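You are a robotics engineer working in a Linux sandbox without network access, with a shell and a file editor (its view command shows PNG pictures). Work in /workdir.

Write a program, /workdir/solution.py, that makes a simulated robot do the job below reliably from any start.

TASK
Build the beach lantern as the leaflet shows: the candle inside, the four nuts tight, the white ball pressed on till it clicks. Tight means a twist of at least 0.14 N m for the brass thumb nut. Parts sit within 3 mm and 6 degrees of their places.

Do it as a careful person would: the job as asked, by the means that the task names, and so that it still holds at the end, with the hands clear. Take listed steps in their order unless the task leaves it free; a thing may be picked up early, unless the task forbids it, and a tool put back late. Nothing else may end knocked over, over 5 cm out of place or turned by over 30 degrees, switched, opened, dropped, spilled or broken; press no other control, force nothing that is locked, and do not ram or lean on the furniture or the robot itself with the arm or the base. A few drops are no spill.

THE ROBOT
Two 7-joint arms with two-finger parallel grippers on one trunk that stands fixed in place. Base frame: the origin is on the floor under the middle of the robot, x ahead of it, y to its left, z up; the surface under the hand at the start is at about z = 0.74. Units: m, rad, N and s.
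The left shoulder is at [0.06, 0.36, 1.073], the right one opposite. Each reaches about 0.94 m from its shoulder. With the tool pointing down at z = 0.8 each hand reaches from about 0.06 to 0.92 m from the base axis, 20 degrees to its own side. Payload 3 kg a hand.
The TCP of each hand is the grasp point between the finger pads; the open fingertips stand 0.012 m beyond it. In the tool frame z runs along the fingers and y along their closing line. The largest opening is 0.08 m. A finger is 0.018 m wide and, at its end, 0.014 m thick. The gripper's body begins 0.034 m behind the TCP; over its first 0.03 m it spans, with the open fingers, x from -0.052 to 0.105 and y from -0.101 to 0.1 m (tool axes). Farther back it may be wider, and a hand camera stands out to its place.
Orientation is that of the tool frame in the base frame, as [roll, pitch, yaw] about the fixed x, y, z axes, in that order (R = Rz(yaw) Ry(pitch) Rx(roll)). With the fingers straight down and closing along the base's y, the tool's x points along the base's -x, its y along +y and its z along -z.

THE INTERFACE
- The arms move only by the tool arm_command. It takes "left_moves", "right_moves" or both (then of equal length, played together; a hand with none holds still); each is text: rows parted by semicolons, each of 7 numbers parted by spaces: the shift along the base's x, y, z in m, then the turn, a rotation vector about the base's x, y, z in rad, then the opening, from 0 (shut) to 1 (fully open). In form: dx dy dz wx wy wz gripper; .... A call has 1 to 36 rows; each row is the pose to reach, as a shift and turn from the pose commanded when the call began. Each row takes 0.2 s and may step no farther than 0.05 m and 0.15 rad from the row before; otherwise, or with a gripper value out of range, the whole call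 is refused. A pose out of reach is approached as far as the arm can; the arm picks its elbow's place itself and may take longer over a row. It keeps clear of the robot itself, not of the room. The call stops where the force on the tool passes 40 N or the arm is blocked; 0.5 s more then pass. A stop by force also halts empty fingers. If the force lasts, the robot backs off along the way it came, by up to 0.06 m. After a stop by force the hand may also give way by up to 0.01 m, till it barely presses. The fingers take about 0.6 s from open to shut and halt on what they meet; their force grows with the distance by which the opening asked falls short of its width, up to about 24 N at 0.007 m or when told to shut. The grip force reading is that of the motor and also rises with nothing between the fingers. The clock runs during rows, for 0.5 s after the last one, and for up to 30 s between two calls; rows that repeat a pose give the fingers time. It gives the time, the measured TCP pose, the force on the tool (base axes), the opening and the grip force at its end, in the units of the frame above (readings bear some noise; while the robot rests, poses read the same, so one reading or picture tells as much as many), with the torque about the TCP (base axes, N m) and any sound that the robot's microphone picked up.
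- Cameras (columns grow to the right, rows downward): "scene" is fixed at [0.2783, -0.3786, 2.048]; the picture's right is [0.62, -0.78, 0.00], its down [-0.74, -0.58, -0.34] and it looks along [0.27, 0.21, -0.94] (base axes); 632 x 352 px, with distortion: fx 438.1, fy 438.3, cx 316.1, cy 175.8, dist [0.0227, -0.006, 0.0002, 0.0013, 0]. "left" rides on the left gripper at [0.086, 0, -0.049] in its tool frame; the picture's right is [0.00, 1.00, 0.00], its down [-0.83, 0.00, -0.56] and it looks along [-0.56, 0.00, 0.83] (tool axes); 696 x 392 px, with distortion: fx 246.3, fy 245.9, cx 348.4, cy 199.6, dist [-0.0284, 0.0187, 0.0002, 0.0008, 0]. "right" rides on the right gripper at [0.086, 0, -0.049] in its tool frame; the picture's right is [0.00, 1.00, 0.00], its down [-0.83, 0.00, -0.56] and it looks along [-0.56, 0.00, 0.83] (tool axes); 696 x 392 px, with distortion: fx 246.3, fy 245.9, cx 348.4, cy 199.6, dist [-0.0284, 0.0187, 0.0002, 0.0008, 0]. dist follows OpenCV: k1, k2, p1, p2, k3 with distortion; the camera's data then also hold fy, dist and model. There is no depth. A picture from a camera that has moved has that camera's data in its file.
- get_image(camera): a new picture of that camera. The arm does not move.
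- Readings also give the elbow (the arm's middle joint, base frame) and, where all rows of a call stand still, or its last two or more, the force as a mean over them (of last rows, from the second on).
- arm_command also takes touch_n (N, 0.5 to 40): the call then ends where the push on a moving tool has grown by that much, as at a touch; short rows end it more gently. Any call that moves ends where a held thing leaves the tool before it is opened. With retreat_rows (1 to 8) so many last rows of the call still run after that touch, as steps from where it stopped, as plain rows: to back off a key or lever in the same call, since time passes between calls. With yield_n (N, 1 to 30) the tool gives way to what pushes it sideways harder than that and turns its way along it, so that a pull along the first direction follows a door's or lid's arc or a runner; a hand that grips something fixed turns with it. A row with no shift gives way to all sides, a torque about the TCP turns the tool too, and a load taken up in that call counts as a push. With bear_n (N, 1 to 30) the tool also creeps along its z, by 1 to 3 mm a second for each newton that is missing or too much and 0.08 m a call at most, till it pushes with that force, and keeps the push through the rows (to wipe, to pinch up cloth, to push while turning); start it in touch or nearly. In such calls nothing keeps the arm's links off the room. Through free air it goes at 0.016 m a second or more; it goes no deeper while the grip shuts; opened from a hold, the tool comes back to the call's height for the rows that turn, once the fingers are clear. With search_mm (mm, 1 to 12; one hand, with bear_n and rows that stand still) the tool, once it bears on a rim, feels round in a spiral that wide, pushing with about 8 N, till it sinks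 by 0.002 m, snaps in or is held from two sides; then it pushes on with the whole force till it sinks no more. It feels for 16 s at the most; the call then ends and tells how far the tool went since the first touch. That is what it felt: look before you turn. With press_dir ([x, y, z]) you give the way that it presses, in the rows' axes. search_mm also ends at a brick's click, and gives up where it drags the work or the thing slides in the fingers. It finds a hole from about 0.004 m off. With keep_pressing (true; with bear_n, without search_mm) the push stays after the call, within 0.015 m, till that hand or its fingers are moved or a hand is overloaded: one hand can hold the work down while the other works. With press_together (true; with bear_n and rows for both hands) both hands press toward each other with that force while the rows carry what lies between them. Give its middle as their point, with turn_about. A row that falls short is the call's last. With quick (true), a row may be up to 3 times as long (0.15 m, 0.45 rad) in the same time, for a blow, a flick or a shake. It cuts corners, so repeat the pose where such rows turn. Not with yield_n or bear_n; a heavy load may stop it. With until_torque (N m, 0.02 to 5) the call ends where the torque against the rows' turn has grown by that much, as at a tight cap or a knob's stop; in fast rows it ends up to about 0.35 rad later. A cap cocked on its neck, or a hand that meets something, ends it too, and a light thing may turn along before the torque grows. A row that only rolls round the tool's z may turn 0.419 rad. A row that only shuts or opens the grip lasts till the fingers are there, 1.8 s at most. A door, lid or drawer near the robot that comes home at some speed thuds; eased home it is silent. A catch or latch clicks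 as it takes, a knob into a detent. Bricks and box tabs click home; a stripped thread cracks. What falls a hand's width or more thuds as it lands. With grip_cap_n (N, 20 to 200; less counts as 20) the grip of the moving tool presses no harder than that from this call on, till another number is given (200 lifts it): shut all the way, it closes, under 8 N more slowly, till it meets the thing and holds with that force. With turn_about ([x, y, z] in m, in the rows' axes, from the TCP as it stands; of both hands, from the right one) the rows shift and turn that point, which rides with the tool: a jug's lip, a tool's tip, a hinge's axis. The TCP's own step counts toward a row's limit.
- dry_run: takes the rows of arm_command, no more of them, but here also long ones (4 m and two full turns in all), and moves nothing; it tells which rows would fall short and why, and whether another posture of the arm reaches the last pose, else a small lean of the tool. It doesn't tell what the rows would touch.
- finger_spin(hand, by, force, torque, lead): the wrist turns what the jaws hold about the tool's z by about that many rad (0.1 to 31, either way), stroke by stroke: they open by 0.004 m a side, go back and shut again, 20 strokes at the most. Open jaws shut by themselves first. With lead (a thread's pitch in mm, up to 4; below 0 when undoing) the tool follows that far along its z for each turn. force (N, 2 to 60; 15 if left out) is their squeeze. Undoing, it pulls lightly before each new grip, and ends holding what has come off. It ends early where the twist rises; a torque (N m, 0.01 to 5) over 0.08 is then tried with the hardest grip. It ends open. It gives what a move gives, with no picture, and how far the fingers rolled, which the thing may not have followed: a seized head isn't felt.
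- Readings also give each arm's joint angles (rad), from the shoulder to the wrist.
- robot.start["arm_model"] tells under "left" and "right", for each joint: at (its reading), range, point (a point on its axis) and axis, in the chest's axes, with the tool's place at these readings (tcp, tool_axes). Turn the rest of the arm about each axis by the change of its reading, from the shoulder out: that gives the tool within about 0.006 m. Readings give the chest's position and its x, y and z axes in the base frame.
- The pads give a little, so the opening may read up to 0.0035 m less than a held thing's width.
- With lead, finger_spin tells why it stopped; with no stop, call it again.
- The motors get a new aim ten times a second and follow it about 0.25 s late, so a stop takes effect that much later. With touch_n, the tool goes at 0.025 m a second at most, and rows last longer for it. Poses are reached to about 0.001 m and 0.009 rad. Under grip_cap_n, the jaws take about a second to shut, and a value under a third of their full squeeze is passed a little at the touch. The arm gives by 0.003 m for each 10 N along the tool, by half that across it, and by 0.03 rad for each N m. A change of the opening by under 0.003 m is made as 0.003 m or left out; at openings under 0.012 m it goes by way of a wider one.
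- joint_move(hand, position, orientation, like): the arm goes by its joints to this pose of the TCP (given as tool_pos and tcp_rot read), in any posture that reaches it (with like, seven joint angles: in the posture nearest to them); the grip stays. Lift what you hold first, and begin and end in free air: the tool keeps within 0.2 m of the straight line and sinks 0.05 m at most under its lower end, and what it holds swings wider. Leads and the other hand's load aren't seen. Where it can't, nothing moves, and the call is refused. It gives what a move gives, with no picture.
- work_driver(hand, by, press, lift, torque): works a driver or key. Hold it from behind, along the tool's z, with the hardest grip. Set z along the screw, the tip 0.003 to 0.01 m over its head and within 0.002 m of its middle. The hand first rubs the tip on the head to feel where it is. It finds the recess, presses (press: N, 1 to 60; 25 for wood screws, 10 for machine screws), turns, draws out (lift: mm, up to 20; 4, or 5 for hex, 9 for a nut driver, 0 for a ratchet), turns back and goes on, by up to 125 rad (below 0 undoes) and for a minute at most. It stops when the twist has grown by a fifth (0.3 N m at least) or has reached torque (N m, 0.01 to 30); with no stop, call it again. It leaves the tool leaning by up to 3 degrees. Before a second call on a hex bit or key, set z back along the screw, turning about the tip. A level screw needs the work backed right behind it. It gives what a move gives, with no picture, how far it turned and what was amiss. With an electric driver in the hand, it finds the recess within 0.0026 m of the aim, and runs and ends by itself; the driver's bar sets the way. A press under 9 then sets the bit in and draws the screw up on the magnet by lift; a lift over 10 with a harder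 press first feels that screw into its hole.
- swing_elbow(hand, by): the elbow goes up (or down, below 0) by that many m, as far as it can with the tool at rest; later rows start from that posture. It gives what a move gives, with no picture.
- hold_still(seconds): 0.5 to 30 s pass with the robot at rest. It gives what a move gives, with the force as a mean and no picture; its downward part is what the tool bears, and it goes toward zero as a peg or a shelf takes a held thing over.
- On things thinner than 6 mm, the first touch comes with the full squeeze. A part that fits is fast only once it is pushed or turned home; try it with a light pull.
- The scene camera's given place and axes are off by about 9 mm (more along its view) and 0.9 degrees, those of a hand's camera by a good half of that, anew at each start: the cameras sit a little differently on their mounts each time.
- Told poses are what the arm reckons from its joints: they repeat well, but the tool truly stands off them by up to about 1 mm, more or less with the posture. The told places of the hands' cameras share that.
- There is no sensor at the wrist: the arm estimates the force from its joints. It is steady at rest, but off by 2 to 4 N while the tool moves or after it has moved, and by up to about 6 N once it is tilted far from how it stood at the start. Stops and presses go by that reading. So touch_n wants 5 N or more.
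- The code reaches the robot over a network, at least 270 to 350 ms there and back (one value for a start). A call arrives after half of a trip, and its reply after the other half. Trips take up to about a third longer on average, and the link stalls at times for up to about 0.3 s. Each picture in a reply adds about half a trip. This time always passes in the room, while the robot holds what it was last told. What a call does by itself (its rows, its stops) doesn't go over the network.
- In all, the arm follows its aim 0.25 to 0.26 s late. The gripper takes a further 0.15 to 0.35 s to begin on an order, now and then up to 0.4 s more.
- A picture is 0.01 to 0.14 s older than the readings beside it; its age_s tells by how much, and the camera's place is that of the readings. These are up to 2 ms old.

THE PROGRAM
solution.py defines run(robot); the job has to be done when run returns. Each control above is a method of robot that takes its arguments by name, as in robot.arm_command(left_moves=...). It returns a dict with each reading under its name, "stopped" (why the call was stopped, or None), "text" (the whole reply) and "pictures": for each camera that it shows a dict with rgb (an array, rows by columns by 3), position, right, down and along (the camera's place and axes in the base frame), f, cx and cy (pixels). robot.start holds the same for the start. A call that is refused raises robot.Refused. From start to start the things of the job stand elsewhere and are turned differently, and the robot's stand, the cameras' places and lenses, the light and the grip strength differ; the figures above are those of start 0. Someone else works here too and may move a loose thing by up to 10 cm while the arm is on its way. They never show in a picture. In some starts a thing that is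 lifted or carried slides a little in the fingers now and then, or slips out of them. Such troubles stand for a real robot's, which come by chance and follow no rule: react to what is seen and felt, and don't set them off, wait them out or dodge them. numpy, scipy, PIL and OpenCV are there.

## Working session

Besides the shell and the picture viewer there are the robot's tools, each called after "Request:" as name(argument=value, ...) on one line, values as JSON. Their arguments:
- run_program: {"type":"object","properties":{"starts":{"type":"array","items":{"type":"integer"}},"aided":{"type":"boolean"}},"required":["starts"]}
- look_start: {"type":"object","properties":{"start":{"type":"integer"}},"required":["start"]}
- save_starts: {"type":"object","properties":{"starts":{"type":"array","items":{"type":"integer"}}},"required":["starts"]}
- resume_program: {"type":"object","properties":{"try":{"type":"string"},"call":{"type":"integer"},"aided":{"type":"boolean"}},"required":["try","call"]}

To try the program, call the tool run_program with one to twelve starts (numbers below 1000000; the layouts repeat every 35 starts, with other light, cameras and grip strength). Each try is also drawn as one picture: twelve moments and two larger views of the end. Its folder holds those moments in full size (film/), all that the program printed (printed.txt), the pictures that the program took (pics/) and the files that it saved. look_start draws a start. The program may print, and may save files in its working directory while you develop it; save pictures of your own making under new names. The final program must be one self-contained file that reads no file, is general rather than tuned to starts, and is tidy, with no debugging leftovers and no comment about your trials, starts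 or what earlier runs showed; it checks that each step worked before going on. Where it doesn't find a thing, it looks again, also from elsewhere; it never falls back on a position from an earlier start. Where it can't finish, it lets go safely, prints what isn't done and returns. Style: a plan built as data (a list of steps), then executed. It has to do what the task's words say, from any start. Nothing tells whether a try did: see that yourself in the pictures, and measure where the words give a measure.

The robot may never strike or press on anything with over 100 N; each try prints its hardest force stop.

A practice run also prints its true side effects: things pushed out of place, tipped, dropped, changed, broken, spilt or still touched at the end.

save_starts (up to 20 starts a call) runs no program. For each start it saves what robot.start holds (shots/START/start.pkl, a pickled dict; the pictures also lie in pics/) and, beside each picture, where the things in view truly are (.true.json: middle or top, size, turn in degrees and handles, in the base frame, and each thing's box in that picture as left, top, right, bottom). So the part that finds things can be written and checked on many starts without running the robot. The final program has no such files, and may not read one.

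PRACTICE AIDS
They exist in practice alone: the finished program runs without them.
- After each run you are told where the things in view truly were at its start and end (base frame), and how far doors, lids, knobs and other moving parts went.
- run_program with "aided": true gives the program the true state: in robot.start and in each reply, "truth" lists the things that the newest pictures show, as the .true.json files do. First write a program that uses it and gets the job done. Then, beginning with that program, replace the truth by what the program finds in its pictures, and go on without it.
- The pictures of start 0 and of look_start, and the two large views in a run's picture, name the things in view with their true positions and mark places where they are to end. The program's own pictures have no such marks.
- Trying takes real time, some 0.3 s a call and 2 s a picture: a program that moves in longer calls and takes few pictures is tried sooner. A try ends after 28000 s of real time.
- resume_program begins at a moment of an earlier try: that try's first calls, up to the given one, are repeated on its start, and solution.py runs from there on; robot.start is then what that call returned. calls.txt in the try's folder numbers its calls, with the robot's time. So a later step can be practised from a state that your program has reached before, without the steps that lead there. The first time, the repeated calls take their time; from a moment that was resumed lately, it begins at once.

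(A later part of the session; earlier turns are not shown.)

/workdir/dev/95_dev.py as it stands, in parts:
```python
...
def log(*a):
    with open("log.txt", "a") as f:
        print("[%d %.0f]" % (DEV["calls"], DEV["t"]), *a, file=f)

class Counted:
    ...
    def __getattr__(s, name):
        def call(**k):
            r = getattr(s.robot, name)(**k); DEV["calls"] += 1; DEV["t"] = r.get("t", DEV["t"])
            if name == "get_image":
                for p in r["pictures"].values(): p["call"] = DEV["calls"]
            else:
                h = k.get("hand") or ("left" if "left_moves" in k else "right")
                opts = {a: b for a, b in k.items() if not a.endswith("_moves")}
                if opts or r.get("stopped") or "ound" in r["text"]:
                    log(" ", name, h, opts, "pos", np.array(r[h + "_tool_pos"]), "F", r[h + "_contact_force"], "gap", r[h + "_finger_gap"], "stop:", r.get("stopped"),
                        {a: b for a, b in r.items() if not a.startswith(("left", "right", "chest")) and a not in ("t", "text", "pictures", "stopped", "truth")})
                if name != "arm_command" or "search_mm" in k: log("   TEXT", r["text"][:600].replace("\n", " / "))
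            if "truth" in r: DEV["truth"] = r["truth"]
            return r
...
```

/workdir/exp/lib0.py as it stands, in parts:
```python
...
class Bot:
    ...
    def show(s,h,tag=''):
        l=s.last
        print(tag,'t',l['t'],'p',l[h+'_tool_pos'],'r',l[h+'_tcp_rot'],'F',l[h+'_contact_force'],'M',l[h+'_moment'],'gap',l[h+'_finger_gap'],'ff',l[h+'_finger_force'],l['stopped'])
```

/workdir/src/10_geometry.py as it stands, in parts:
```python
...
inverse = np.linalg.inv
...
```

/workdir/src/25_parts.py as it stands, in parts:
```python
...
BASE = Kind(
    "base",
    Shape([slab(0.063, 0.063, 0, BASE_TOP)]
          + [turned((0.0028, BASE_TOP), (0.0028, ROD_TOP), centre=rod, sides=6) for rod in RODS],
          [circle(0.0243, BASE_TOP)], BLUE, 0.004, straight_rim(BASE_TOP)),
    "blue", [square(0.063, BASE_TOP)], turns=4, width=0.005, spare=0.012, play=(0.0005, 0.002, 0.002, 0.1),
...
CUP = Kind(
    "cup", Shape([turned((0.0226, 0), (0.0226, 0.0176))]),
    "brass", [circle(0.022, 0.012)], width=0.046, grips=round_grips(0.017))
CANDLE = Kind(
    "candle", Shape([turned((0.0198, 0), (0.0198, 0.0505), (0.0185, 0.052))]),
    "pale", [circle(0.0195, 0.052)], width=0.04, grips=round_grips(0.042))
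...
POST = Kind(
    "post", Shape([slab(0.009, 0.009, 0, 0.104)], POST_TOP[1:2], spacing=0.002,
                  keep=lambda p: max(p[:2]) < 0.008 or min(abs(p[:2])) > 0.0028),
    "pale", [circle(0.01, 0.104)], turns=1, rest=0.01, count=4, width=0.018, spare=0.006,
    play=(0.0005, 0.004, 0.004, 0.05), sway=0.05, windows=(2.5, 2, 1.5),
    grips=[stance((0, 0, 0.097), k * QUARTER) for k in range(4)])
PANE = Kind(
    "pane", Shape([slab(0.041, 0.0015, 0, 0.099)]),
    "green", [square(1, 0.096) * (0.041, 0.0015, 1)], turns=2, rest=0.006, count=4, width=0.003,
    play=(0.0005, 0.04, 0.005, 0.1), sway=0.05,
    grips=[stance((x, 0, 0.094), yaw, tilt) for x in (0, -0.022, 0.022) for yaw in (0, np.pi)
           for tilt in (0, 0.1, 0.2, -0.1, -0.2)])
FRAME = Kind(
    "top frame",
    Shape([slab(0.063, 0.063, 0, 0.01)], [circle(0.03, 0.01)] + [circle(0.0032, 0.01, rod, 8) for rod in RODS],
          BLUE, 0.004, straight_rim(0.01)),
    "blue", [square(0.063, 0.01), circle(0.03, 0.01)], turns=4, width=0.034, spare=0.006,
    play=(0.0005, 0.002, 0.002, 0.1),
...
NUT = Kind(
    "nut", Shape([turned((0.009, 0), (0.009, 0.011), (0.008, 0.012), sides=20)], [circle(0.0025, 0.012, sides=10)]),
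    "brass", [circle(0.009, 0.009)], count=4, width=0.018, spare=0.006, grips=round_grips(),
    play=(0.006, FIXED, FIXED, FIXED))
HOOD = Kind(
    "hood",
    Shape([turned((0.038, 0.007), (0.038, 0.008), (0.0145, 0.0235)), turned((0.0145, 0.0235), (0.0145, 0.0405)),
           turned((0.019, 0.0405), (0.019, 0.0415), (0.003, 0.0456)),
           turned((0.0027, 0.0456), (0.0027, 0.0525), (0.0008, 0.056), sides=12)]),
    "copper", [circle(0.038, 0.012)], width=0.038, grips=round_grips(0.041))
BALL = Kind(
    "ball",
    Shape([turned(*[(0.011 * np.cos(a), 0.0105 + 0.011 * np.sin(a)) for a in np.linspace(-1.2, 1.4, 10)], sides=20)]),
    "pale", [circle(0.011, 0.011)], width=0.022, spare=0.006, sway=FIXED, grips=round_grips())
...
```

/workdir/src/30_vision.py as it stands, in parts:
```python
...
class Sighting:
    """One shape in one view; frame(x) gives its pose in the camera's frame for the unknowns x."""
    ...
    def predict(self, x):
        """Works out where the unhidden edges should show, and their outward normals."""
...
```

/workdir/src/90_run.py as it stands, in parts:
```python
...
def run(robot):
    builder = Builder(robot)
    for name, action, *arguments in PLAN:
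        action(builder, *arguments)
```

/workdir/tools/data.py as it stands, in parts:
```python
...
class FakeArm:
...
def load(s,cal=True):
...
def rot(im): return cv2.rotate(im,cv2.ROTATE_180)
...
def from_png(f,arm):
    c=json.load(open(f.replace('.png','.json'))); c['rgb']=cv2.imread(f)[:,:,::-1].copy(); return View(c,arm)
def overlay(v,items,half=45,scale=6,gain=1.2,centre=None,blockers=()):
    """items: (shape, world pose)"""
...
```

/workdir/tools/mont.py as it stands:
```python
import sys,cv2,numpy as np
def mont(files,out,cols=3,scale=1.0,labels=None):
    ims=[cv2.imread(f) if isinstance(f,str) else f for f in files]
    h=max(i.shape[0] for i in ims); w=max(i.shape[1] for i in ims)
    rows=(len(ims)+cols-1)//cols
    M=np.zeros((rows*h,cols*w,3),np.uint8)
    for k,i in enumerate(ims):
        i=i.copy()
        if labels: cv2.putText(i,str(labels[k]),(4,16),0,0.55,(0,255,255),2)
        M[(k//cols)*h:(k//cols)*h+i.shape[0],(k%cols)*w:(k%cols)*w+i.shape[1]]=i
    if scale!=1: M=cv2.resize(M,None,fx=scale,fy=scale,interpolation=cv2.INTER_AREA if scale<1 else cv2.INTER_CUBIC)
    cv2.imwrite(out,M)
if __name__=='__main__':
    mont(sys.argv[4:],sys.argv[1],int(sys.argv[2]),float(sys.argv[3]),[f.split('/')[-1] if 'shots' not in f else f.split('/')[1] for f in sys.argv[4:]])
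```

```bash
cd /workdir; cut -c1-190 runs/009_start30/log.txt | sed 's/arm_command//; s/{.touch_n.: 6}//' | head -150
```

```text
[0 0] STEP 0 look over the table
[41 73] STEP 1 bring the base within reach
[44 98]   fit0 base at [ 0.7031 -0.0572  0.7401] yaw 72.8 d [ 0.5  0.3  0.1 -0.  -0.   0.3] sh [0.83] 111
[45 102]    right  pos [0.6733 0.0011 0.8735] F [-2.1, -0.7, 1.7] gap 0.029 stop: None {}
[46 102]   fit1 base at [ 0.7031 -0.0571  0.7403] yaw 72.7 d [ 0.   0.   0.1 -0.1 -0.  -0.1] sh [0.84 0.84] 224
[47 105]    right  pos [0.6726 0.0018 0.8526] F [-0.9, -0.6, 2.0] gap 0.029 stop: None {}
[50 108]   fit2 held base at [ 0.7038 -0.0557  0.77  ] d [ 1.3  0.2 -0.5 -0.2 -1.4 -0. ] sh 0.90 120 gap 0.0046
[52 112]   fit3 held base at [ 0.4395 -0.02    0.7597] d [-1.2 -0.2 -0.2 -0.1  0.5 -0.1] sh 0.90 121 gap 0.0046
[53 116]    right  pos [0.3772 0.0007 0.8528] F [-3.3, -2.6, -0.6] gap 0.0046 stop: stopped in row 13 (right hand): the force on the tool changed by as much as was a
[56 119]   fit4 base at [ 0.44   -0.0195  0.7401] yaw 117.4 d [ 0.4 -0.2  0.1 -0.  -0.  -0.1] sh [0.9] 120
[56 119] STEP 2 set the cup into the base
[58 126]   fit5 cup at [ 0.676  -0.1878  0.7402] yaw -0.0 d [ 0.1 -0.2  0.   0.  -0.  -0. ] sh [0.78] 42
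[59 129]    right  pos [ 0.6773 -0.1873  0.7768] F [-2.8, 0.3, 1.7] gap 0.0616 stop: None {}
[60 129]   fit6 cup at [ 0.676  -0.1878  0.7406] yaw -0.0 d [-0.   0.   0.4  0.  -0.   0. ] sh [0.78 0.78] 84
[61 132]    right  pos [ 0.6767 -0.1879  0.758 ] F [-0.6, -1.1, 2.0] gap 0.0616 stop: None {}
[64 136]   fit7 held cup at [ 0.6764 -0.1878  0.7803] d [-0.4 -0.   0.3 -0.  -1.1 -0. ] sh 0.97 31 gap 0.0448
[66 140]   fit8 held cup at [ 0.4396 -0.0199  0.8996] d [-0.  -0.1 -0.3  0.1  1.8  0. ] sh 0.91 29 gap 0.0448
[66 140]   fit9 base at [ 0.4402 -0.02    0.7399] yaw 117.7 d [-0.6 -0.  -0.2 -0.  -0.   0.3] sh [0.87] 118
[67 148]    right  pos [ 0.4407 -0.0204  0.7845] F [-1.9, -0.8, 1.5] gap 0.0448 stop: None {}
[68 148]   fit10 held cup at [ 0.4396 -0.0204  0.768 ] d [ 0.6  0.3 -0.6 -0.1  0.1 -0. ] sh 0.91 29 gap 0.0448
[68 148]   fit11 base at [ 0.4402 -0.0207  0.7405] yaw 117.6 d [-0.6  0.3  0.6 -0.   0.  -0.1] sh [0.79] 64
[70 152]    right  pos [ 0.4411 -0.0207  0.7743] F [-1.7, -0.1, 1.4] gap 0.0448 stop: stopped in row 7 (right hand): the force on the tool changed by as much as was 
[71 152]   fit12 held cup at [ 0.4408 -0.0204  0.7575] d [-0.7 -0.   0.3 -0.2  0.2  0. ] sh 0.84 27 gap 0.0448
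[74 156] STEP 3 stand the candle in the cup
[76 161]   fit13 candle at [ 0.5435 -0.1224  0.7395] yaw -0.0 d [-2.   1.7 -0.3  0.   0.  -0. ] sh [0.76] 51
[77 165]    right  pos [ 0.5446 -0.1221  0.8023] F [-1.9, -1.9, 2.0] gap 0.056 stop: None {}
[78 165]   fit14 candle at [ 0.5434 -0.1214  0.7392] yaw -0.0 d [-0.1  1.  -0.3  0.   0.   0. ] sh [0.78 0.82] 107
[79 168]    right  pos [ 0.5437 -0.1221  0.7815] F [-1.9, -0.4, 1.8] gap 0.056 stop: None {}
[82 171]   fit15 held candle at [ 0.5425 -0.1204  0.7794] d [-0.8 -0.1 -0.1  0.1 -0.1 -0. ] sh 1.00 37 gap 0.0399
[84 175]   fit16 held candle at [ 0.4408 -0.0213  0.8996] d [-0.1 -0.   0.1  0.   0.  -0. ] sh 1.00 37 gap 0.0399
[84 175]   fit17 base at [ 0.4395 -0.0201  0.7402] yaw 117.5 d [ 0.9  0.3 -0.3 -0.  -0.  -0.1] sh [0.87] 102
[85 182]    right  pos [ 0.4408 -0.021   0.8252] F [-1.7, -1.7, 1.7] gap 0.0399 stop: None {}
[86 182]   fit18 held candle at [ 0.4394 -0.0197  0.7827] d [-0.3 -0.   0.1  0.  -0.   0. ] sh 0.97 36 gap 0.0399
[86 182]   fit19 base at [ 0.4396 -0.0197  0.74  ] yaw 117.6 d [ 0.3 -0.3 -0.2 -0.  -0.   0.1] sh [0.81] 74
[88 186]    right  pos [ 0.4409 -0.0212  0.8114] F [-3.3, -0.8, 2.0] gap 0.0399 stop: None {}
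[89 189]    right  pos [ 0.4412 -0.0208  0.8005] F [-2.0, -0.7, 1.7] gap 0.0399 stop: stopped in row 7 (right hand): the force on the tool changed by as much as was 
[90 189]   fit20 held candle at [ 0.4429 -0.0239  0.7604] d [ 4.5 -0.  -2.1  0.1  0.8  0. ] sh 0.69 27 gap 0.0399
[93 192] STEP 4 slide post 1 over its rod
[96 203]   fit21 post at [0.6636 0.0883 0.7502] yaw -89.9 d [-0.7  0.4  0.  -0.1 -0.   0.3] sh [1.] 115
[97 207]    left  pos [0.6627 0.0886 0.8667] F [1.0, -0.3, 0.9] gap 0.0297 stop: None {}
[98 207]   fit22 post at [0.6636 0.0881 0.75  ] yaw -90.0 d [ 0.2 -0.  -0.2 -0.  -0.  -0.1] sh [1.   0.92] 193
[99 209]    left  pos [0.6626 0.0878 0.8465] F [0.1, -0.7, 1.5] gap 0.0297 stop: None {}
[102 212]   fit23 held post at [0.6639 0.0897 0.7897] d [-0.9  0.2  0.5  0.   1.7  0.1] sh 0.87 91 gap 0.0178
[104 217]   fit24 held post at [ 0.3772 -0.0013  0.8998] d [ 0.4 -0.  -0.6 -0.2 -1.5 -0. ] sh 0.90 95 gap 0.0178
[104 217]   fit25 base at [ 0.441  -0.0214  0.7397] yaw 117.5 d [-2.2 -0.4 -0.3  0.  -0.  -0.1] sh [0.96] 97
[105 219]    left  pos [ 0.3767 -0.0009  0.9806] F [0.5, -0.1, 0.6] gap 0.0178 stop: None {}
[106 219]   fit26 held post at [ 0.3782 -0.0022  0.8837] d [ 0.3 -0.   0.6 -0.  -0.3  0. ] sh 0.96 101 gap 0.0178
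[106 219]   fit27 base at [ 0.4414 -0.0211  0.7394] yaw 117.1 d [ 0.1 -0.4 -0.3  0.  -0.  -0.4] sh [0.97] 112
[108 223]    left  pos [ 0.3772 -0.0012  0.9677] F [1.8, -0.3, 0.6] gap 0.0178 stop: None {}
[109 231]    left  pos [ 0.3773 -0.001   0.8601] F [-0.3, -1.5, 0.2] gap 0.0178 stop: None {}
[110 233]    left  pos [ 0.377  -0.0015  0.8525] F [0.0, 0.0, 0.7] gap 0.0178 stop: stopped in row 4 (left hand): the force on the tool changed by as much as was ask
[111 233]   fit28 held post at [0.3757 0.0029 0.7549] d [-2.  -0.1  1.  -0.   3.6  0. ] sh 0.78 82 gap 0.0178
[114 237] STEP 5 slide post 2 over its rod
[116 241]   fit29 post at [0.6638 0.1382 0.7501] yaw -90.3 d [-0.8  0.3 -0.  -0.   0.  -0.4] sh [0.93] 107
[117 244]    left  pos [0.6632 0.1376 0.8657] F [1.8, -0.4, 1.5] gap 0.0301 stop: None {}
[118 244]   fit30 post at [0.6638 0.1382 0.7499] yaw -90.0 d [ 0.   0.  -0.2 -0.  -0.   0.3] sh [0.92 0.99] 188
[119 247]    left  pos [0.663  0.1379 0.8466] F [1.4, -0.1, 1.5] gap 0.0301 stop: None {}
[122 250]   fit31 held post at [0.6631 0.1397 0.7897] d [-1.3  0.2  1.   0.1  1.8  0.1] sh 0.86 90 gap 0.0178
[124 256]   fit32 held post at [ 0.4233 -0.0831  0.8983] d [ 1.1 -0.  -0.2 -0.2 -2.1  0. ] sh 0.98 105 gap 0.0178
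[124 256]   fit33 base at [ 0.4409 -0.0209  0.7392] yaw 117.1 d [ 0.4  0.2 -0.3  0.   0.   0. ] sh [0.96] 101
[125 258]    left  pos [ 0.4204 -0.0843  0.9811] F [1.3, -0.2, 0.4] gap 0.0178 stop: None {}
[126 258]   fit34 held post at [ 0.4213 -0.0841  0.8842] d [ 0.1  0.  -0.1  0.1  0.   0. ] sh 0.94 101 gap 0.0178
[126 258]   fit35 base at [ 0.4409 -0.0211  0.7391] yaw 116.9 d [-0.2  0.1 -0.1 -0.   0.  -0.3] sh [0.98] 102
[128 263]    left  pos [ 0.4196 -0.0841  0.9675] F [1.3, -0.2, 0.6] gap 0.0178 stop: None {}
[129 271]    left  pos [ 0.4194 -0.0838  0.8586] F [2.2, -1.3, 0.4] gap 0.0178 stop: None {}
[130 272]    left  pos [ 0.4197 -0.0844  0.8531] F [1.5, 0.1, 0.3] gap 0.0178 stop: stopped in row 5 (left hand): the force on the tool changed by as much as was ask
[131 272]   fit36 held post at [ 0.4207 -0.0844  0.756 ] d [-0.2 -0.1  0.1 -0.2 -0.2 -0. ] sh 0.93 100 gap 0.0178
[134 276] STEP 6 slide post 3 over its rod
[136 281]   fit37 post at [0.6633 0.2377 0.75  ] yaw -89.9 d [-0.3  0.1 -0.1  0.  -0.   0.4] sh [0.94] 135
[137 284]    left  pos [0.6628 0.2372 0.8668] F [0.6, -1.2, 0.7] gap 0.0301 stop: None {}
[138 284]   fit38 post at [0.6636 0.2377 0.7498] yaw -89.9 d [-0.   0.3 -0.2  0.1  0.  -0.1] sh [0.94 0.91] 264
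[139 287]    left  pos [0.663  0.2375 0.8464] F [1.5, 0.3, -0.1] gap 0.0301 stop: None {}
[142 290]   fit39 held post at [0.6639 0.2387 0.7898] d [ 0.7  0.2 -0.1 -0.1 -0.3 -0. ] sh 0.94 102 gap 0.0178
[144 297]   fit40 held post at [ 0.5042 -0.0421  0.8988] d [-0.3 -0.  -0.8 -0.1  0.2 -0. ] sh 0.92 97 gap 0.0178
[144 297]   fit41 base at [ 0.4406 -0.0212  0.7388] yaw 117.1 d [ 0.1  0.3 -0.4 -0.   0.   0.2] sh [0.99] 99
[145 300]    left  pos [ 0.5029 -0.0423  0.979 ] F [0.4, 0.8, 1.3] gap 0.0178 stop: None {}
[146 300]   fit42 held post at [ 0.5043 -0.0421  0.8835] d [-0.3 -0.   0.2 -0.1  0.1 -0. ] sh 0.91 96 gap 0.0178
[146 300]   fit43 base at [ 0.4405 -0.0212  0.7387] yaw 117.2 d [ 0.1  0.1 -0.   0.   0.   0.2] sh [0.99] 97
[148 304]    left  pos [ 0.5028 -0.0417  0.9653] F [1.9, 0.1, 0.2] gap 0.0178 stop: None {}
[149 312]    left  pos [ 0.503  -0.0412  0.8575] F [1.4, 0.0, 0.3] gap 0.0178 stop: None {}
[150 313]    left  pos [ 0.5033 -0.0413  0.8523] F [2.1, 0.2, 1.1] gap 0.0178 stop: stopped in row 4 (left hand): the force on the tool changed by as much as was ask
[151 313]   fit44 held post at [ 0.501  -0.0424  0.7581] d [ 1.3  0.1 -1.5  0.1 -2.7 -0. ] sh 0.91 96 gap 0.0178
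[153 318]   fit45 held post at [ 0.506  -0.04    0.8823] d [-1.1 -0.   1.4 -0.   2.6  0. ] sh 0.87 92 gap 0.0178
[153 318]   fit46 base at [ 0.4409 -0.0206  0.7386] yaw 117.9 d [ 0.3 -0.7 -0.2  0.   0.   0.7] sh [1.] 97
[155 322]    left  pos [ 0.5037 -0.0404  0.9656] F [0.1, -0.7, 0.2] gap 0.0178 stop: None {}
[156 330]    left  pos [ 0.504  -0.0404  0.8578] F [1.2, 0.4, 0.6] gap 0.0178 stop: None {}
[157 332]    left  pos [ 0.5044 -0.0404  0.8522] F [0.2, 0.5, 2.0] gap 0.0178 stop: stopped in row 4 (left hand): the force on the tool changed by as much as was ask
[158 332]   fit47 held post at [ 0.5048 -0.0401  0.7562] d [-0.4  0.1  0.2  0.3  0.1 -0. ] sh 0.85 90 gap 0.0178
[161 336] STEP 7 slide post 4 over its rod
[163 342]   fit48 post at [0.6638 0.1875 0.7502] yaw -90.4 d [ 0.   0.6 -0.1 -0.  -0.1 -0.2] sh [0.94] 135
[164 346]    left  pos [0.6629 0.1874 0.866 ] F [1.5, -0.5, 0.6] gap 0.0301 stop: None {}
[165 346]   fit49 post at [0.6637 0.1875 0.7499] yaw -90.3 d [ 0.1 -0.1 -0.2  0.1 -0.   0. ] sh [0.92 0.93] 267
[166 348]    left  pos [0.6632 0.1876 0.8466] F [0.8, -0.5, 1.4] gap 0.0301 stop: None {}
[169 352]   fit50 held post at [0.6639 0.1885 0.79  ] d [ 0.6  0.3 -0.6 -0.5 -0.1  0. ] sh 0.99 105 gap 0.0178
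[171 356]   fit51 held post at [0.4598 0.0436 0.8977] d [ 0.1 -0.  -0.1  0.  -0.1 -0. ] sh 0.96 102 gap 0.0178
[171 356]   fit52 base at [ 0.4409 -0.0213  0.7386] yaw 117.9 d [-0.6  0.4  0.   0.   0.  -0. ] sh [0.96] 87
[172 358]    left  pos [0.4603 0.0413 0.9799] F [1.4, 0.0, -0.1] gap 0.0178 stop: None {}
[173 358]   fit53 held post at [0.4605 0.0424 0.8841] d [-0.  -0.   0.  -0.  -0.  -0.1] sh 0.94 100 gap 0.0178
[173 358]   fit54 base at [ 0.4409 -0.0212  0.7385] yaw 118.1 d [ 0.1 -0.1 -0.1  0.   0.   0.2] sh [0.94] 85
[175 362]    left  pos [0.4598 0.0415 0.9649] F [1.6, -0.4, 1.0] gap 0.0178 stop: None {}
[176 370]    left  pos [0.46   0.0414 0.8599] F [0.9, 0.4, 1.0] gap 0.0178 stop: None {}
[177 372]    left  pos [0.4605 0.0416 0.8516] F [0.9, -0.6, 1.0] gap 0.0178 stop: stopped in row 5 (left hand): the force on the tool changed by as much as was asked
[178 372]   fit55 held post at [0.4603 0.0423 0.756 ] d [-1.2  0.2  0.   0.3  1.3  0.1] sh 0.80 85 gap 0.0178
[181 376] STEP 8 slide pane 1 into its grooves
[183 380]   fit56 pane at [0.7608 0.2265 0.7464] yaw 3.9 d [ 0.2  0.2 -0.   0.1  0.   0.3] sh [0.91] 77
[184 384]    left  pos [0.7606 0.2267 0.86  ] F [1.0, 0.2, 0.5] gap 0.0189 stop: None {}
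[185 384]   fit57 pane at [0.7609 0.2265 0.7464] yaw 3.9 d [ 0.1 -0.1 -0.  -0.   0.   0. ] sh [0.92 0.91] 163
[186 387]    left  pos [0.7603 0.2262 0.84  ] F [1.9, -0.2, 0.9] gap 0.0189 stop: None {}
[189 390]   fit58 held pane at [0.7614 0.2268 0.7858] d [ 0.2  0.   0.2  0.  -0.7  0.1] sh 0.98 43 gap 0.0024
[191 395]   fit59 held pane at [ 0.3993 -0.0436  0.8981] d [-0.1  0.   0.  -0.2  0.1  0. ] sh 1.00 44 gap 0.0024
[191 395]   fit60 base at [ 0.4416 -0.0208  0.7386] yaw 117.6 d [-0.  -0.8  0.  -0.   0.  -0.5] sh [0.88] 66
[192 398]    left  pos [ 0.3996 -0.0429  0.9595] F [1.2, 0.4, -0.2] gap 0.0024 stop: None {}
[193 398]   fit61 held pane at [ 0.3998 -0.0412  0.8661] d [ 0.3 -0.   0.1  0.   0.5 -0.1] sh 0.95 42 gap 0.0024
[193 398]   fit62 base at [ 0.4413 -0.0209  0.7387] yaw 117.8 d [ 0.1  0.3  0.1 -0.   0.   0.3] sh [0.91] 67
[195 402]    left  pos [ 0.3994 -0.0431  0.9464] F [2.2, 0.9, 0.7] gap 0.0024 stop: None {}
[196 410]    left  pos [ 0.3995 -0.0431  0.8545] F [0.7, -1.2, 1.3] gap 0.0024 stop: stopped in row 34 (left hand): the force on the tool changed by as much as was a
[197 410]   fit63 held pane at [ 0.4003 -0.0435  0.7604] d [ 0.4  0.1  0.2  0.  -0.6  0. ] sh 0.18 8 gap 0.0024
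[200 413] STEP 9 slide pane 2 into its grooves
[202 418]   fit64 pane at [0.7638 0.1762 0.7462] yaw 4.0 d [-0.   0.2 -0.   0.2  0.   0.3] sh [0.99] 84
[203 422]    left  pos [0.7637 0.176  0.8595] F [0.3, -1.2, 0.6] gap 0.0192 stop: None {}
[204 422]   fit65 pane at [0.7637 0.1763 0.7463] yaw 4.0 d [-0.1  0.1  0.1 -0.1 -0.  -0. ] sh [0.98 0.88] 175
[205 424]    left  pos [0.7627 0.1767 0.8395] F [0.9, -0.2, 0.8] gap 0.0192 stop: None {}
[208 427]   fit66 held pane at [0.7648 0.177  0.7863] d [-0.7  0.  -0.4  0.1 -0.4  0.1] sh 1.00 44 gap 0.0024
[210 434]   fit67 held pane at [ 0.4644 -0.061   0.8961] d [ 1.7 -0.4  2.1 -0.  -0.4  0.1] sh 1.00 45 gap 0.0021
[210 434]   fit68 base at [ 0.4417 -0.0207  0.7386] yaw 117.9 d [ 0.  -0.4 -0.1  0.   0.   0.1] sh [1.] 41
[211 438]    left  pos [ 0.4624 -0.0638  0.9612] F [1.5, 0.1, 0.1] gap 0.0021 stop: None {}
[212 438]   fit69 held pane at [ 0.4653 -0.0616  0.8659] d [ 0.4 -0.1  0.3  0.1  1.1 -0. ] sh 0.96 43 gap 0.0021
[212 438]   fit70 base at [ 0.4415 -0.0207  0.7385] yaw 118.2 d [ 0.   0.2 -0.  -0.   0.   0.3] sh [0.97] 37
[214 442]    left  pos [ 0.4625 -0.0632  0.948 ] F [1.9, -0.3, -0.3] gap 0.0021 stop: None {}
[215 449]    left  pos [ 0.4625 -0.0629  0.8583] F [1.2, -0.4, 1.1] gap 0.0021 stop: stopped in row 32 (left hand): the force on the tool changed by as much as was a
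[216 449]   fit71 held pane at [ 0.4636 -0.0621  0.7619] d [ 0.4 -0.3  0.9 -0.1 -0.9 -0.2] sh 0.09 4 gap 0.0021
[218 453]   fit72 held pane at [ 0.4662 -0.06    0.8676] d [ 0.5  0.2 -0.8  0.3  2.4 -0. ] sh 0.91 41 gap 0.0021
[218 453]   fit73 base at [ 0.441  -0.0217  0.7384] yaw 117.6 d [-0.6  0.9 -0.1 -0.   0.  -0.6] sh [0.97] 36
[220 456]    left  pos [ 0.4609 -0.0643  0.957 ] F [2.8, -0.3, 0.3] gap 0.0021 stop: stopped in row 4 (left hand): the force on the tool changed by as much as was as
[221 456]   fit74 held pane at [ 0.4645 -0.0623  0.8618] d [ 0.2  0.  -0.1  0.2  0.1 -0. ] sh 0.91 41 gap 0.0021
[223 458]   fit75 held pane at [ 0.464  -0.0622  0.866 ] d [ 0.6 -0.   0.2 -0.   1.  -0.1] sh 0.87 39 gap 0.0021
[223 458]   fit76 base at [ 0.4403 -0.0234  0.7384] yaw 116.5 d [-1.2  1.4 -0.   0.   0.  -1.1] sh [0.74] 26
[225 461]    left  pos [ 0.459  -0.0689  0.9561] F [1.0, 0.0, 1.4] gap 0.0021 stop: stopped in row 5 (left hand): the force on the tool changed by as much as was ask
[226 461]   fit77 held pane at [ 0.461  -0.0672  0.8605] d [-0.3  0.   0.  -0.3 -0.3  0. ] sh 0.89 40 gap 0.0021
[228 463]   fit78 held pane at [ 0.4624 -0.0638  0.8662] d [ 0.3 -0.   0.2 -0.1  0.6 -0. ] sh 0.82 37 gap 0.0021
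[228 463]   fit79 base at [ 0.4396 -0.025   0.7384] yaw 115.1 d [-1.1  1.4  0.   0.  -0.  -1.4] sh [0.75] 27
[230 467]    left  pos [ 0.4568 -0.0703  0.9562] F [1.2, 1.4, 1.0] gap 0.0021 stop: stopped in row 5 (left hand): the force on the tool changed by as much as was ask
[231 467]   fit80 held pane at [ 0.4596 -0.0689  0.8604] d [-0.   0.  -0.1 -0.  -0.1 -0. ] sh 0.82 37 gap 0.0021
[233 468]   fit81 held pane at [ 0.4605 -0.0675  0.8656] d [ 0.2 -0.   0.3 -0.3  0.5 -0. ] sh 0.82 37 gap 0.0021
[233 468]   fit82 base at [ 0.4389 -0.0267  0.7383] yaw 113.2 d [-1.3  1.4 -0.   0.   0.  -1.9] sh [0.86] 31
[233 468] RAISED Trouble("the pane won't go in")
[233 468] END
```

```bash
cd /workdir; cat > tools/show.py <<'E'
"""show.py RUN fit [fit ...]   overlays; 'cNNN' shows a whole picture"""
exec(open('/workdir/tools/data.py').read())
KINDS={k.name:k for k in (BASE,CUP,CANDLE,POST,PANE,FRAME,NUT,HOOD,BALL)}
def dev(run): return pickle.load(open(f'/workdir/runs/{run}/dev.pkl','rb'))
def getview(run,info):
    call,name,gap,me,wood=info; a=FakeArm(name); a.gap=gap; a.mount_error=me; a.wood=wood
    for r in [run]+sorted(os.listdir('/workdir/runs'),reverse=True):
        f=f'/workdir/runs/{r}/pics/{call:03d}_{name}.png'
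        if r.split('_')[1]==run.split('_')[1] and os.path.exists(f): v=from_png(f,a); v.call=call; return v
def tile(v,K,pl,size=440):
    s=Sighting(v,K.shape,lambda x:inverse(v.camera)@pl); P=s.predict(None)
    c=np.round((P.min(0)+P.max(0))/2); half=int(np.ptp(P,axis=0).max()/2+12)
    return cv2.resize(overlay(v,[(K.shape,pl)],half,size/(2*half+1),centre=c),(size,size))
if __name__=='__main__':
    ims=[];L=[]
    for a in sys.argv[1:]:
        if '_' in a: run=a; D=dev(run); continue
        if a[0]=='c': ims.append(rot(cv2.imread(glob.glob(f'/workdir/runs/{run}/pics/{int(a[1:]):03d}_*t.png')[0])))
        else:
            how,infos,kind,p0,p1=D['fits'][int(a)]; ims.append(tile(getview(run,infos[-1]),KINDS[kind],p1))
        L.append(run[-2:]+':'+a)
    mont(ims,'/workdir/view/a.png',2 if any(i.shape[1]>500 for i in ims) else 3,1.0,L)
E
cat > tools/lg.sh <<'E'
#!/bin/bash
# lg.sh RUN [tail lines] [grep]
sed 's/arm_command//; s/{.touch_n.: 6}//; s/stop: None//; s/ {}//; s/stop: stopped in row \([0-9]*\) ([a-z]* hand): the force on the tool changed by as much as was asked/TOUCH \1/; s/  */ /g; s/\[ /[/g; s/-0\. /0 /g; s/\b0\. /0 /g' /workdir/runs/$1/log.txt | grep -E "${3:-.}" | tail -${2:-20} | cut -c1-${W:-220}
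E
chmod +x tools/lg.sh; tools/lg.sh 009_start21 6; tools/lg.sh 009_start4 22 'fit|TOUCH'| head -12;  tools/lg.sh 009_start16 24 'fit|TOUCH' | head -14; python3 tools/show.py 009_start30 23 24 31 32 63 72
```

```text
[49 107] fit2 held base at [0.6046 -0.0642 0.7691] d [1.4 0.2 -0.6 0.1 -0.8 -0.2] sh 0.93 125 gap 0.0047
[51 111] fit3 held base at [0.5207 -0.0296 0.7587] d [0 0 0.8 0 0.2 -0.1] sh 0.16 22 gap 0.0046
[52 113] left pos [0.5781 0.0053 0.8704] F [0.5, -1.1, 1.5] gap 0.0046 TOUCH 4; the commanded pose now lies on the row's line, as far along as the tool got {'stopped in row 4 (left hand)': "the force on the tool changed 
[55 117] fit4 base at [0.52 -0.0335 0.74 ] yaw -12.5 d [0.7 -3.4 0 0 0 -1. ] sh [0.18] 24
[55 117] RAISED Trouble('the base is not where it was')
[55 117] END
[97 203] fit22 post at [0.5994 0.1285 0.7499] yaw -115.9 d [0.2 0.1 0.2 0 0 0.2] sh [0.93 0.95] 197
[101 208] fit23 held post at [0.5996 0.1294 0.7894] d [0.6 -0.3 0.3 0 -0.6 -0.1] sh 1.00 104 gap 0.0181
[103 213] fit24 held post at [0.3784 0.0543 0.898 ] d [0.1 0 0 0 -0.1 0 ] sh 0.98 102 gap 0.0181
[103 213] fit25 base at [0.4415 0.0299 0.738 ] yaw 114.1 d [-0.7 -0.6 -0.5 0 0 0.2] sh [0.92] 84
[105 215] fit26 held post at [0.3799 0.0536 0.8831] d [-0.1 0 0 0 0.1 0 ] sh 1.00 104 gap 0.0181
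[105 215] fit27 base at [0.4411 0.0302 0.7375] yaw 113.7 d [0.4 0.2 -0.5 0 0 -0.4] sh [0.99] 91
[109 229] right pos [0.3776 0.0544 0.8538] F [0.4, -0.1, 1.5] gap 0.0181 TOUCH 4; the commanded pose now lies on the row's line, as far along as the tool got {'stopped in row 4 (right hand)': "the force on the tool chang
[110 229] fit28 held post at [0.3787 0.0547 0.7562] d [-0.2 -0.1 0 -0.2 -0.3 0 ] sh 0.73 76 gap 0.0181
[112 233] fit29 held post at [0.3796 0.054 0.8827] d [0.2 0.1 0 0.1 0.3 0 ] sh 1.00 104 gap 0.0181
[112 233] fit30 base at [0.4409 0.0303 0.7371] yaw 113.4 d [0.2 0.2 -0.4 0 0 -0.3] sh [1.] 92
[116 247] right pos [0.3777 0.0553 0.8537] F [-0.4, -2.2, 0.3] gap 0.0181 TOUCH 3; the commanded pose now lies on the row's line, as far along as the tool got {'stopped in row 3 (right hand)': "the force on the tool chan
[117 247] fit31 held post at [0.3787 0.0557 0.7565] d [-0.1 -0.1 -0.2 -0.2 -0.7 0 ] sh 0.86 89 gap 0.0181
[71 156] fit12 held cup at [0.5196 -0.0209 0.757 ] d [-1. 0.2 0.5 0 -0.3 0 ] sh 0.81 25 gap 0.0453
[76 164] fit13 candle at [0.627 -0.2087 0.7397] yaw -0.0 d [-0.8 0.5 -0.1 0 0 0 ] sh [0.79] 53
[78 168] fit14 candle at [0.6267 -0.2082 0.7398] yaw 0.0 d [-0.4 0.4 0.1 0 0 0 ] sh [0.75 0.69] 96
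[82 174] fit15 held candle at [0.6254 -0.2066 0.7797] d [-1.6 0.2 0 -0.2 -0.3 0 ] sh 0.97 36 gap 0.0397
[84 178] fit16 held candle at [0.5201 -0.0213 0.8992] d [-0.1 0 0.2 0 -0.1 0 ] sh 1.00 37 gap 0.0397
[84 178] fit17 base at [0.5206 -0.0211 0.7404] yaw 45.4 d [0.8 -0.2 -0.2 0 0 0.2] sh [0.76] 70
[86 186] fit18 held candle at [0.5209 -0.0209 0.783 ] d [-0.2 0.1 0.1 0 0 0 ] sh 0.97 36 gap 0.0397
[86 186] fit19 base at [0.5204 -0.0208 0.7399] yaw 45.2 d [0.1 0.5 -0.4 0 0 -0.2] sh [0.9] 80
[89 192] right pos [0.5221 -0.0212 0.8009] F [-0.8, 1.0, 1.2] gap 0.0397 TOUCH 7; the commanded pose now lies on the row's line, as far along as the tool got {'stopped in row 7 (right hand)': "the force on the tool chang
[90 192] fit20 held candle at [0.5244 -0.0244 0.7608] d [4.8 -0.2 -2.2 0.2 0.9 0 ] sh 0.67 26 gap 0.0397
[92 194] fit21 held candle at [0.5165 -0.0175 0.7805] d [-4.7 0.2 2. -0.1 -0.8 0 ] sh 1.00 37 gap 0.0397
[92 194] fit22 base at [0.5202 -0.0204 0.7399] yaw 45.2 d [0.1 0.4 0 0 0 0 ] sh [0.83] 75
[95 201] right pos [0.5218 -0.0207 0.8007] F [-0.2, 0.4, 3.2] gap 0.0397 TOUCH 6; the commanded pose now lies on the row's line, as far along as the tool got {'stopped in row 6 (right hand)': "the force on the tool chang
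[96 201] fit23 held candle at [0.5243 -0.0238 0.7607] d [4.6 -0.5 -2.2 0.3 0.8 0 ] sh 0.62 24 gap 0.0397Traceback (most recent call last):
  File "/workdir/tools/show.py", line 20, in <module>
    how,infos,kind,p0,p1=D['fits'][int(a)]; ims.append(tile(getview(run,infos[-1]),KINDS[kind],p1))
                                                       ~~~~^^^^^^^^^^^^^^^^^^^^^^^^^^^^^^^^^^^^^^^
  File "/workdir/tools/show.py", line 11, in tile
    s=Sighting(v,K.shape,lambda x:inverse(v.camera)@pl); P=s.predict(None)
                                                           ~~~~~~~~~^^^^^^
  File "<string>", line 421, in predict
  File "/workdir/tools/show.py", line 11, in <lambda>
    s=Sighting(v,K.shape,lambda x:inverse(v.camera)@pl); P=s.predict(None)
                                          ^^^^^^^^
AttributeError: 'NoneType' object has no attribute 'camera'
```

View /workdir/view/a.png

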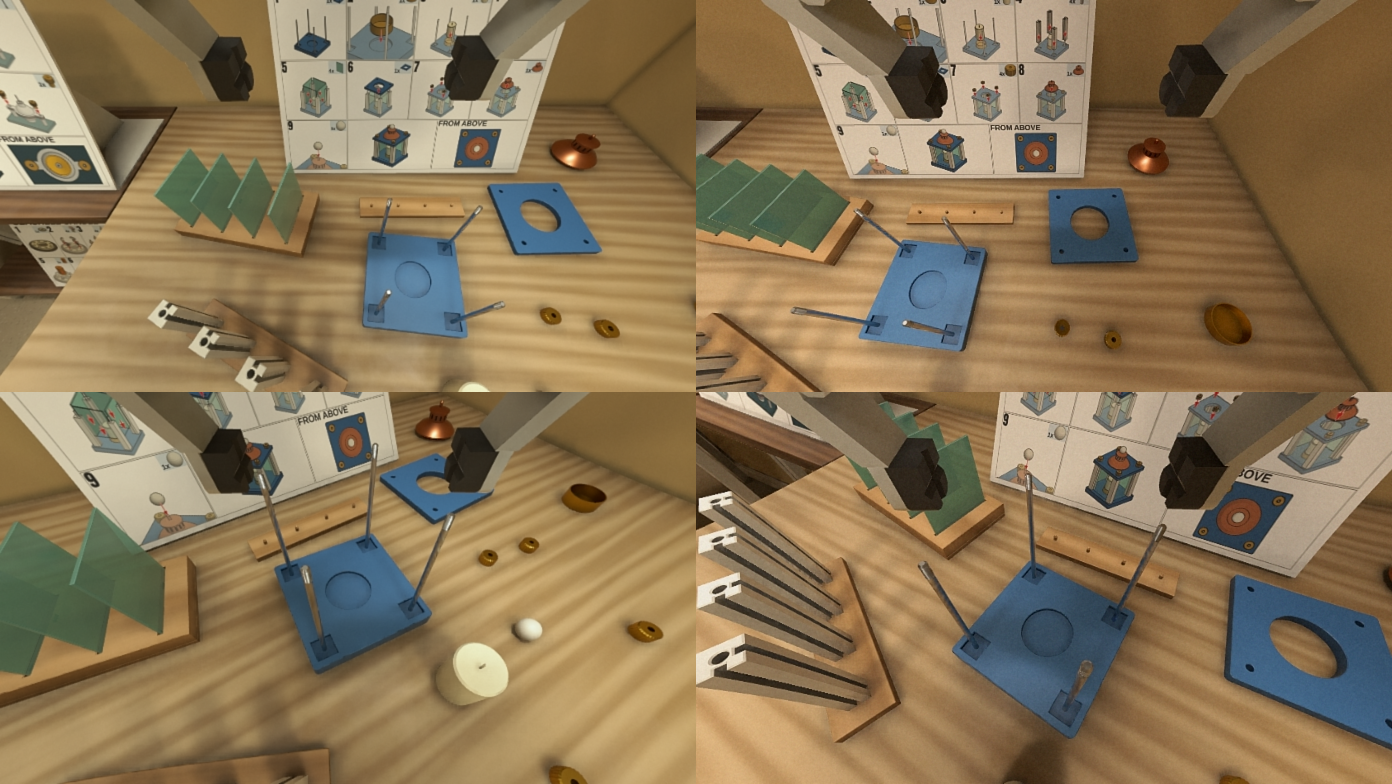

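```bash
cd /workdir; ls runs/009_start30/pics | grep png | tr '\n' ' ' | cut -c1-900; echo; sed -n '1,3p;42,56p' runs/009_start30/calls.txt | cut -c1-110; cat runs/009_start30/pics/$(ls runs/009_start30/pics | grep json | tail -1)
```

```text
000_left.png 000_right.png 000_scene.png 003_left.png 006_left.png 008_left.png 010_left.png 013_left.png 017_right.png 019_right.png 022_right.png 024_right.png 027_right.png 029_right.png 032_right.png 034_right.png 037_right.png 041_left.png 043_left.png 046_left.png 048_left.png 051_left.png 056_right.png 058_right.png 063_right.png 066_right.png 071_right.png 074_right.png 076_right.png 081_right.png 083_right.png 086_right.png 089_right.png 092_right.png 095_right.png 098_right.png 102_right.png 105_right.png 107_right.png 112_right.png 115_right.png 119_left.png 121_left.png 126_left.png 128_left.png 130_left.png 137_left.png 140_left.png 142_left.png 144_left.png 149_left.png 151_left.png 153_left.png 159_left.png 163_left.png 165_left.png 167_left.png 172_left.png 174_left.png 176_left.png 182_left.png 184_left.png 190_left.png 193_left.png 195_left.png 197_left.png 202_left.png

1 1.9 s arm_command
2 4.2 s arm_command
3 4.5 s get_image
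42 93.3 s arm_command
43 98.4 s arm_command
44 98.7 s get_image
45 102.2 s arm_command
46 102.5 s get_image
47 104.9 s arm_command
48 106.4 s arm_command
49 108.0 s arm_command
50 108.3 s get_image
51 112.5 s arm_command
52 112.8 s get_image
53 116.3 s arm_command
54 117.8 s arm_command
55 119.4 s arm_command
56 119.7 s get_image
{"position": [0.5365, -0.0311, 1.0054], "right": [0.4253, -0.905, 0.0087], "down": [-0.7212, -0.3331, 0.6074], "along": [-0.5468, -0.2647, -0.7944], "f": 246.3, "cx": 348.4, "cy": 199.6, "fy": 245.9, "dist": [-0.0284, 0.0187, 0.0002, 0.0008, 0], "model": "radial", "age_s": 0.049}
```

```bash
cd /workdir; df -h . | tail -1; du -sh runs; python3 - <<'E'
p='/workdir/tools/show.py'; s=open(p).read()
a=s.index("    for r in [run]"); b=s.index("def tile")
s=s[:a]+'''    v=from_png(picfile(run,call),a); v.call=call; return v
def picfile(run,call):
    calls=[int(l.split()[0]) for l in open(f'/workdir/runs/{run}/calls.txt') if 'get_image' in l]
    files=sorted((f for f in glob.glob(f'/workdir/runs/{run}/pics/*t.png') if '/000_' not in f),key=lambda f:int(f.split('/')[-1].split('_')[0]))
    return files[calls.index(call)-len(calls)]
'''+s[b:]
s=s.replace("glob.glob(f'/workdir/runs/{run}/pics/{int(a[1:]):03d}_*t.png')[0]","picfile(run,int(a[1:]))")
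open(p,'w').write(s)
E
python3 tools/show.py 009_start30 23 24 31 32 63 72
```

```text
/dev/vda        252G  2.2G   80G   3% /
656M	runs
```

View /workdir/view/a.png

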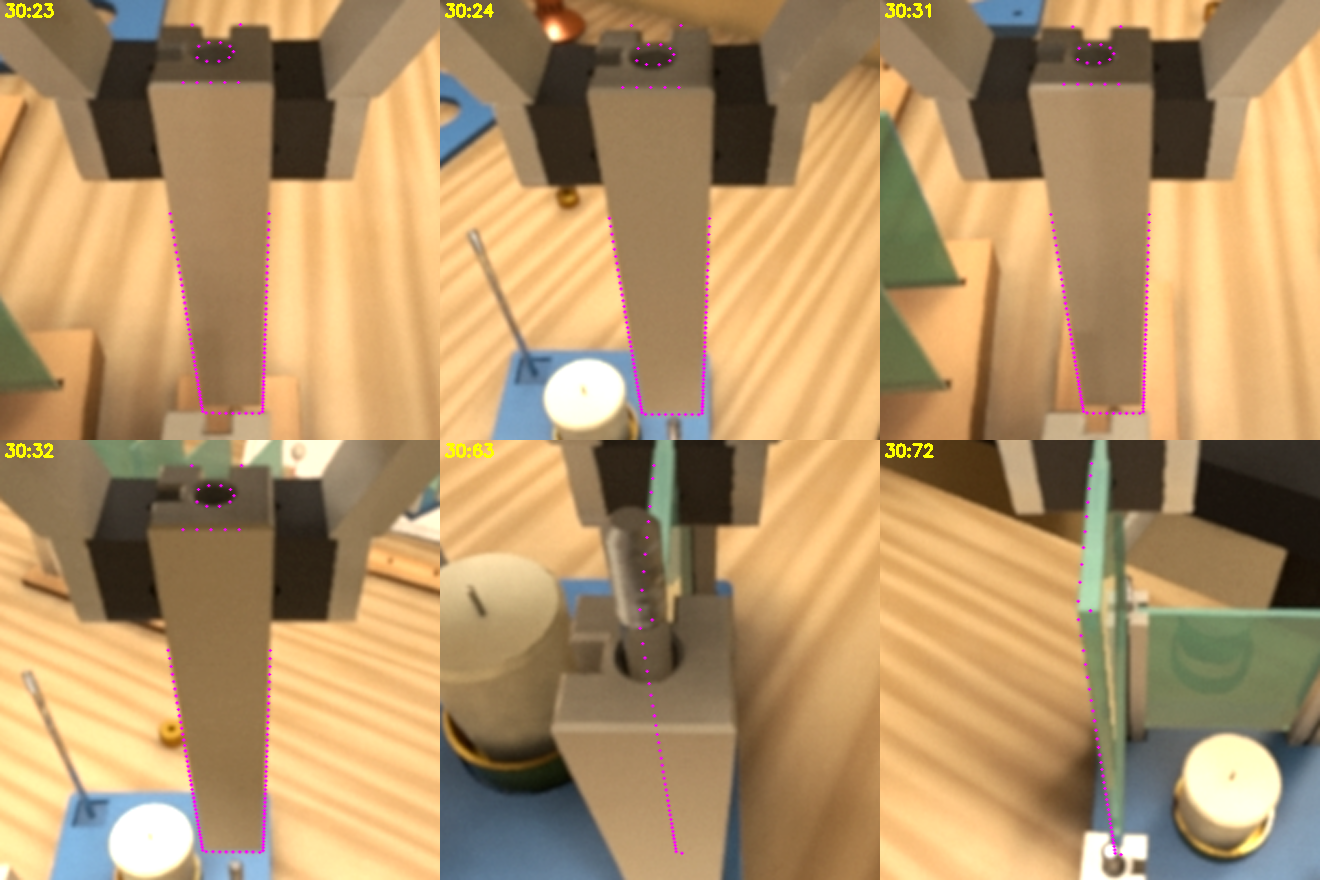

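```bash
cd /workdir; python3 tools/show.py 009_start21 c49 c51 009_start30 c208 c210;  grep -n -i -E "slid|slip|truly|moved" runs/009_start21/*.txt runs/009_start30/*.txt | cut -c1-200 | head; ls runs/009_start21 runs/009_start21/film
```

```text
runs/009_start30/log.txt:38:[93 192] STEP 4 slide post 1 over its rod
runs/009_start30/log.txt:53:[114 237] STEP 5 slide post 2 over its rod
runs/009_start30/log.txt:68:[134 276] STEP 6 slide post 3 over its rod
runs/009_start30/log.txt:89:[161 336] STEP 7 slide post 4 over its rod
runs/009_start30/log.txt:104:[181 376] STEP 8 slide pane 1 into its grooves
runs/009_start30/log.txt:118:[200 413] STEP 9 slide pane 2 into its grooves
runs/009_start21:
calls.txt
dev.pkl
film
film.png
log.txt
pics
printed.txt
solution.py

runs/009_start21/film:
00_0s.png
01_5s.png
02_16s.png
03_24s.png
04_36s.png
05_45s.png
06_61s.png
07_68s.png
08_97s.png
09_103s.png
10_117s.png
11_118s.png
```

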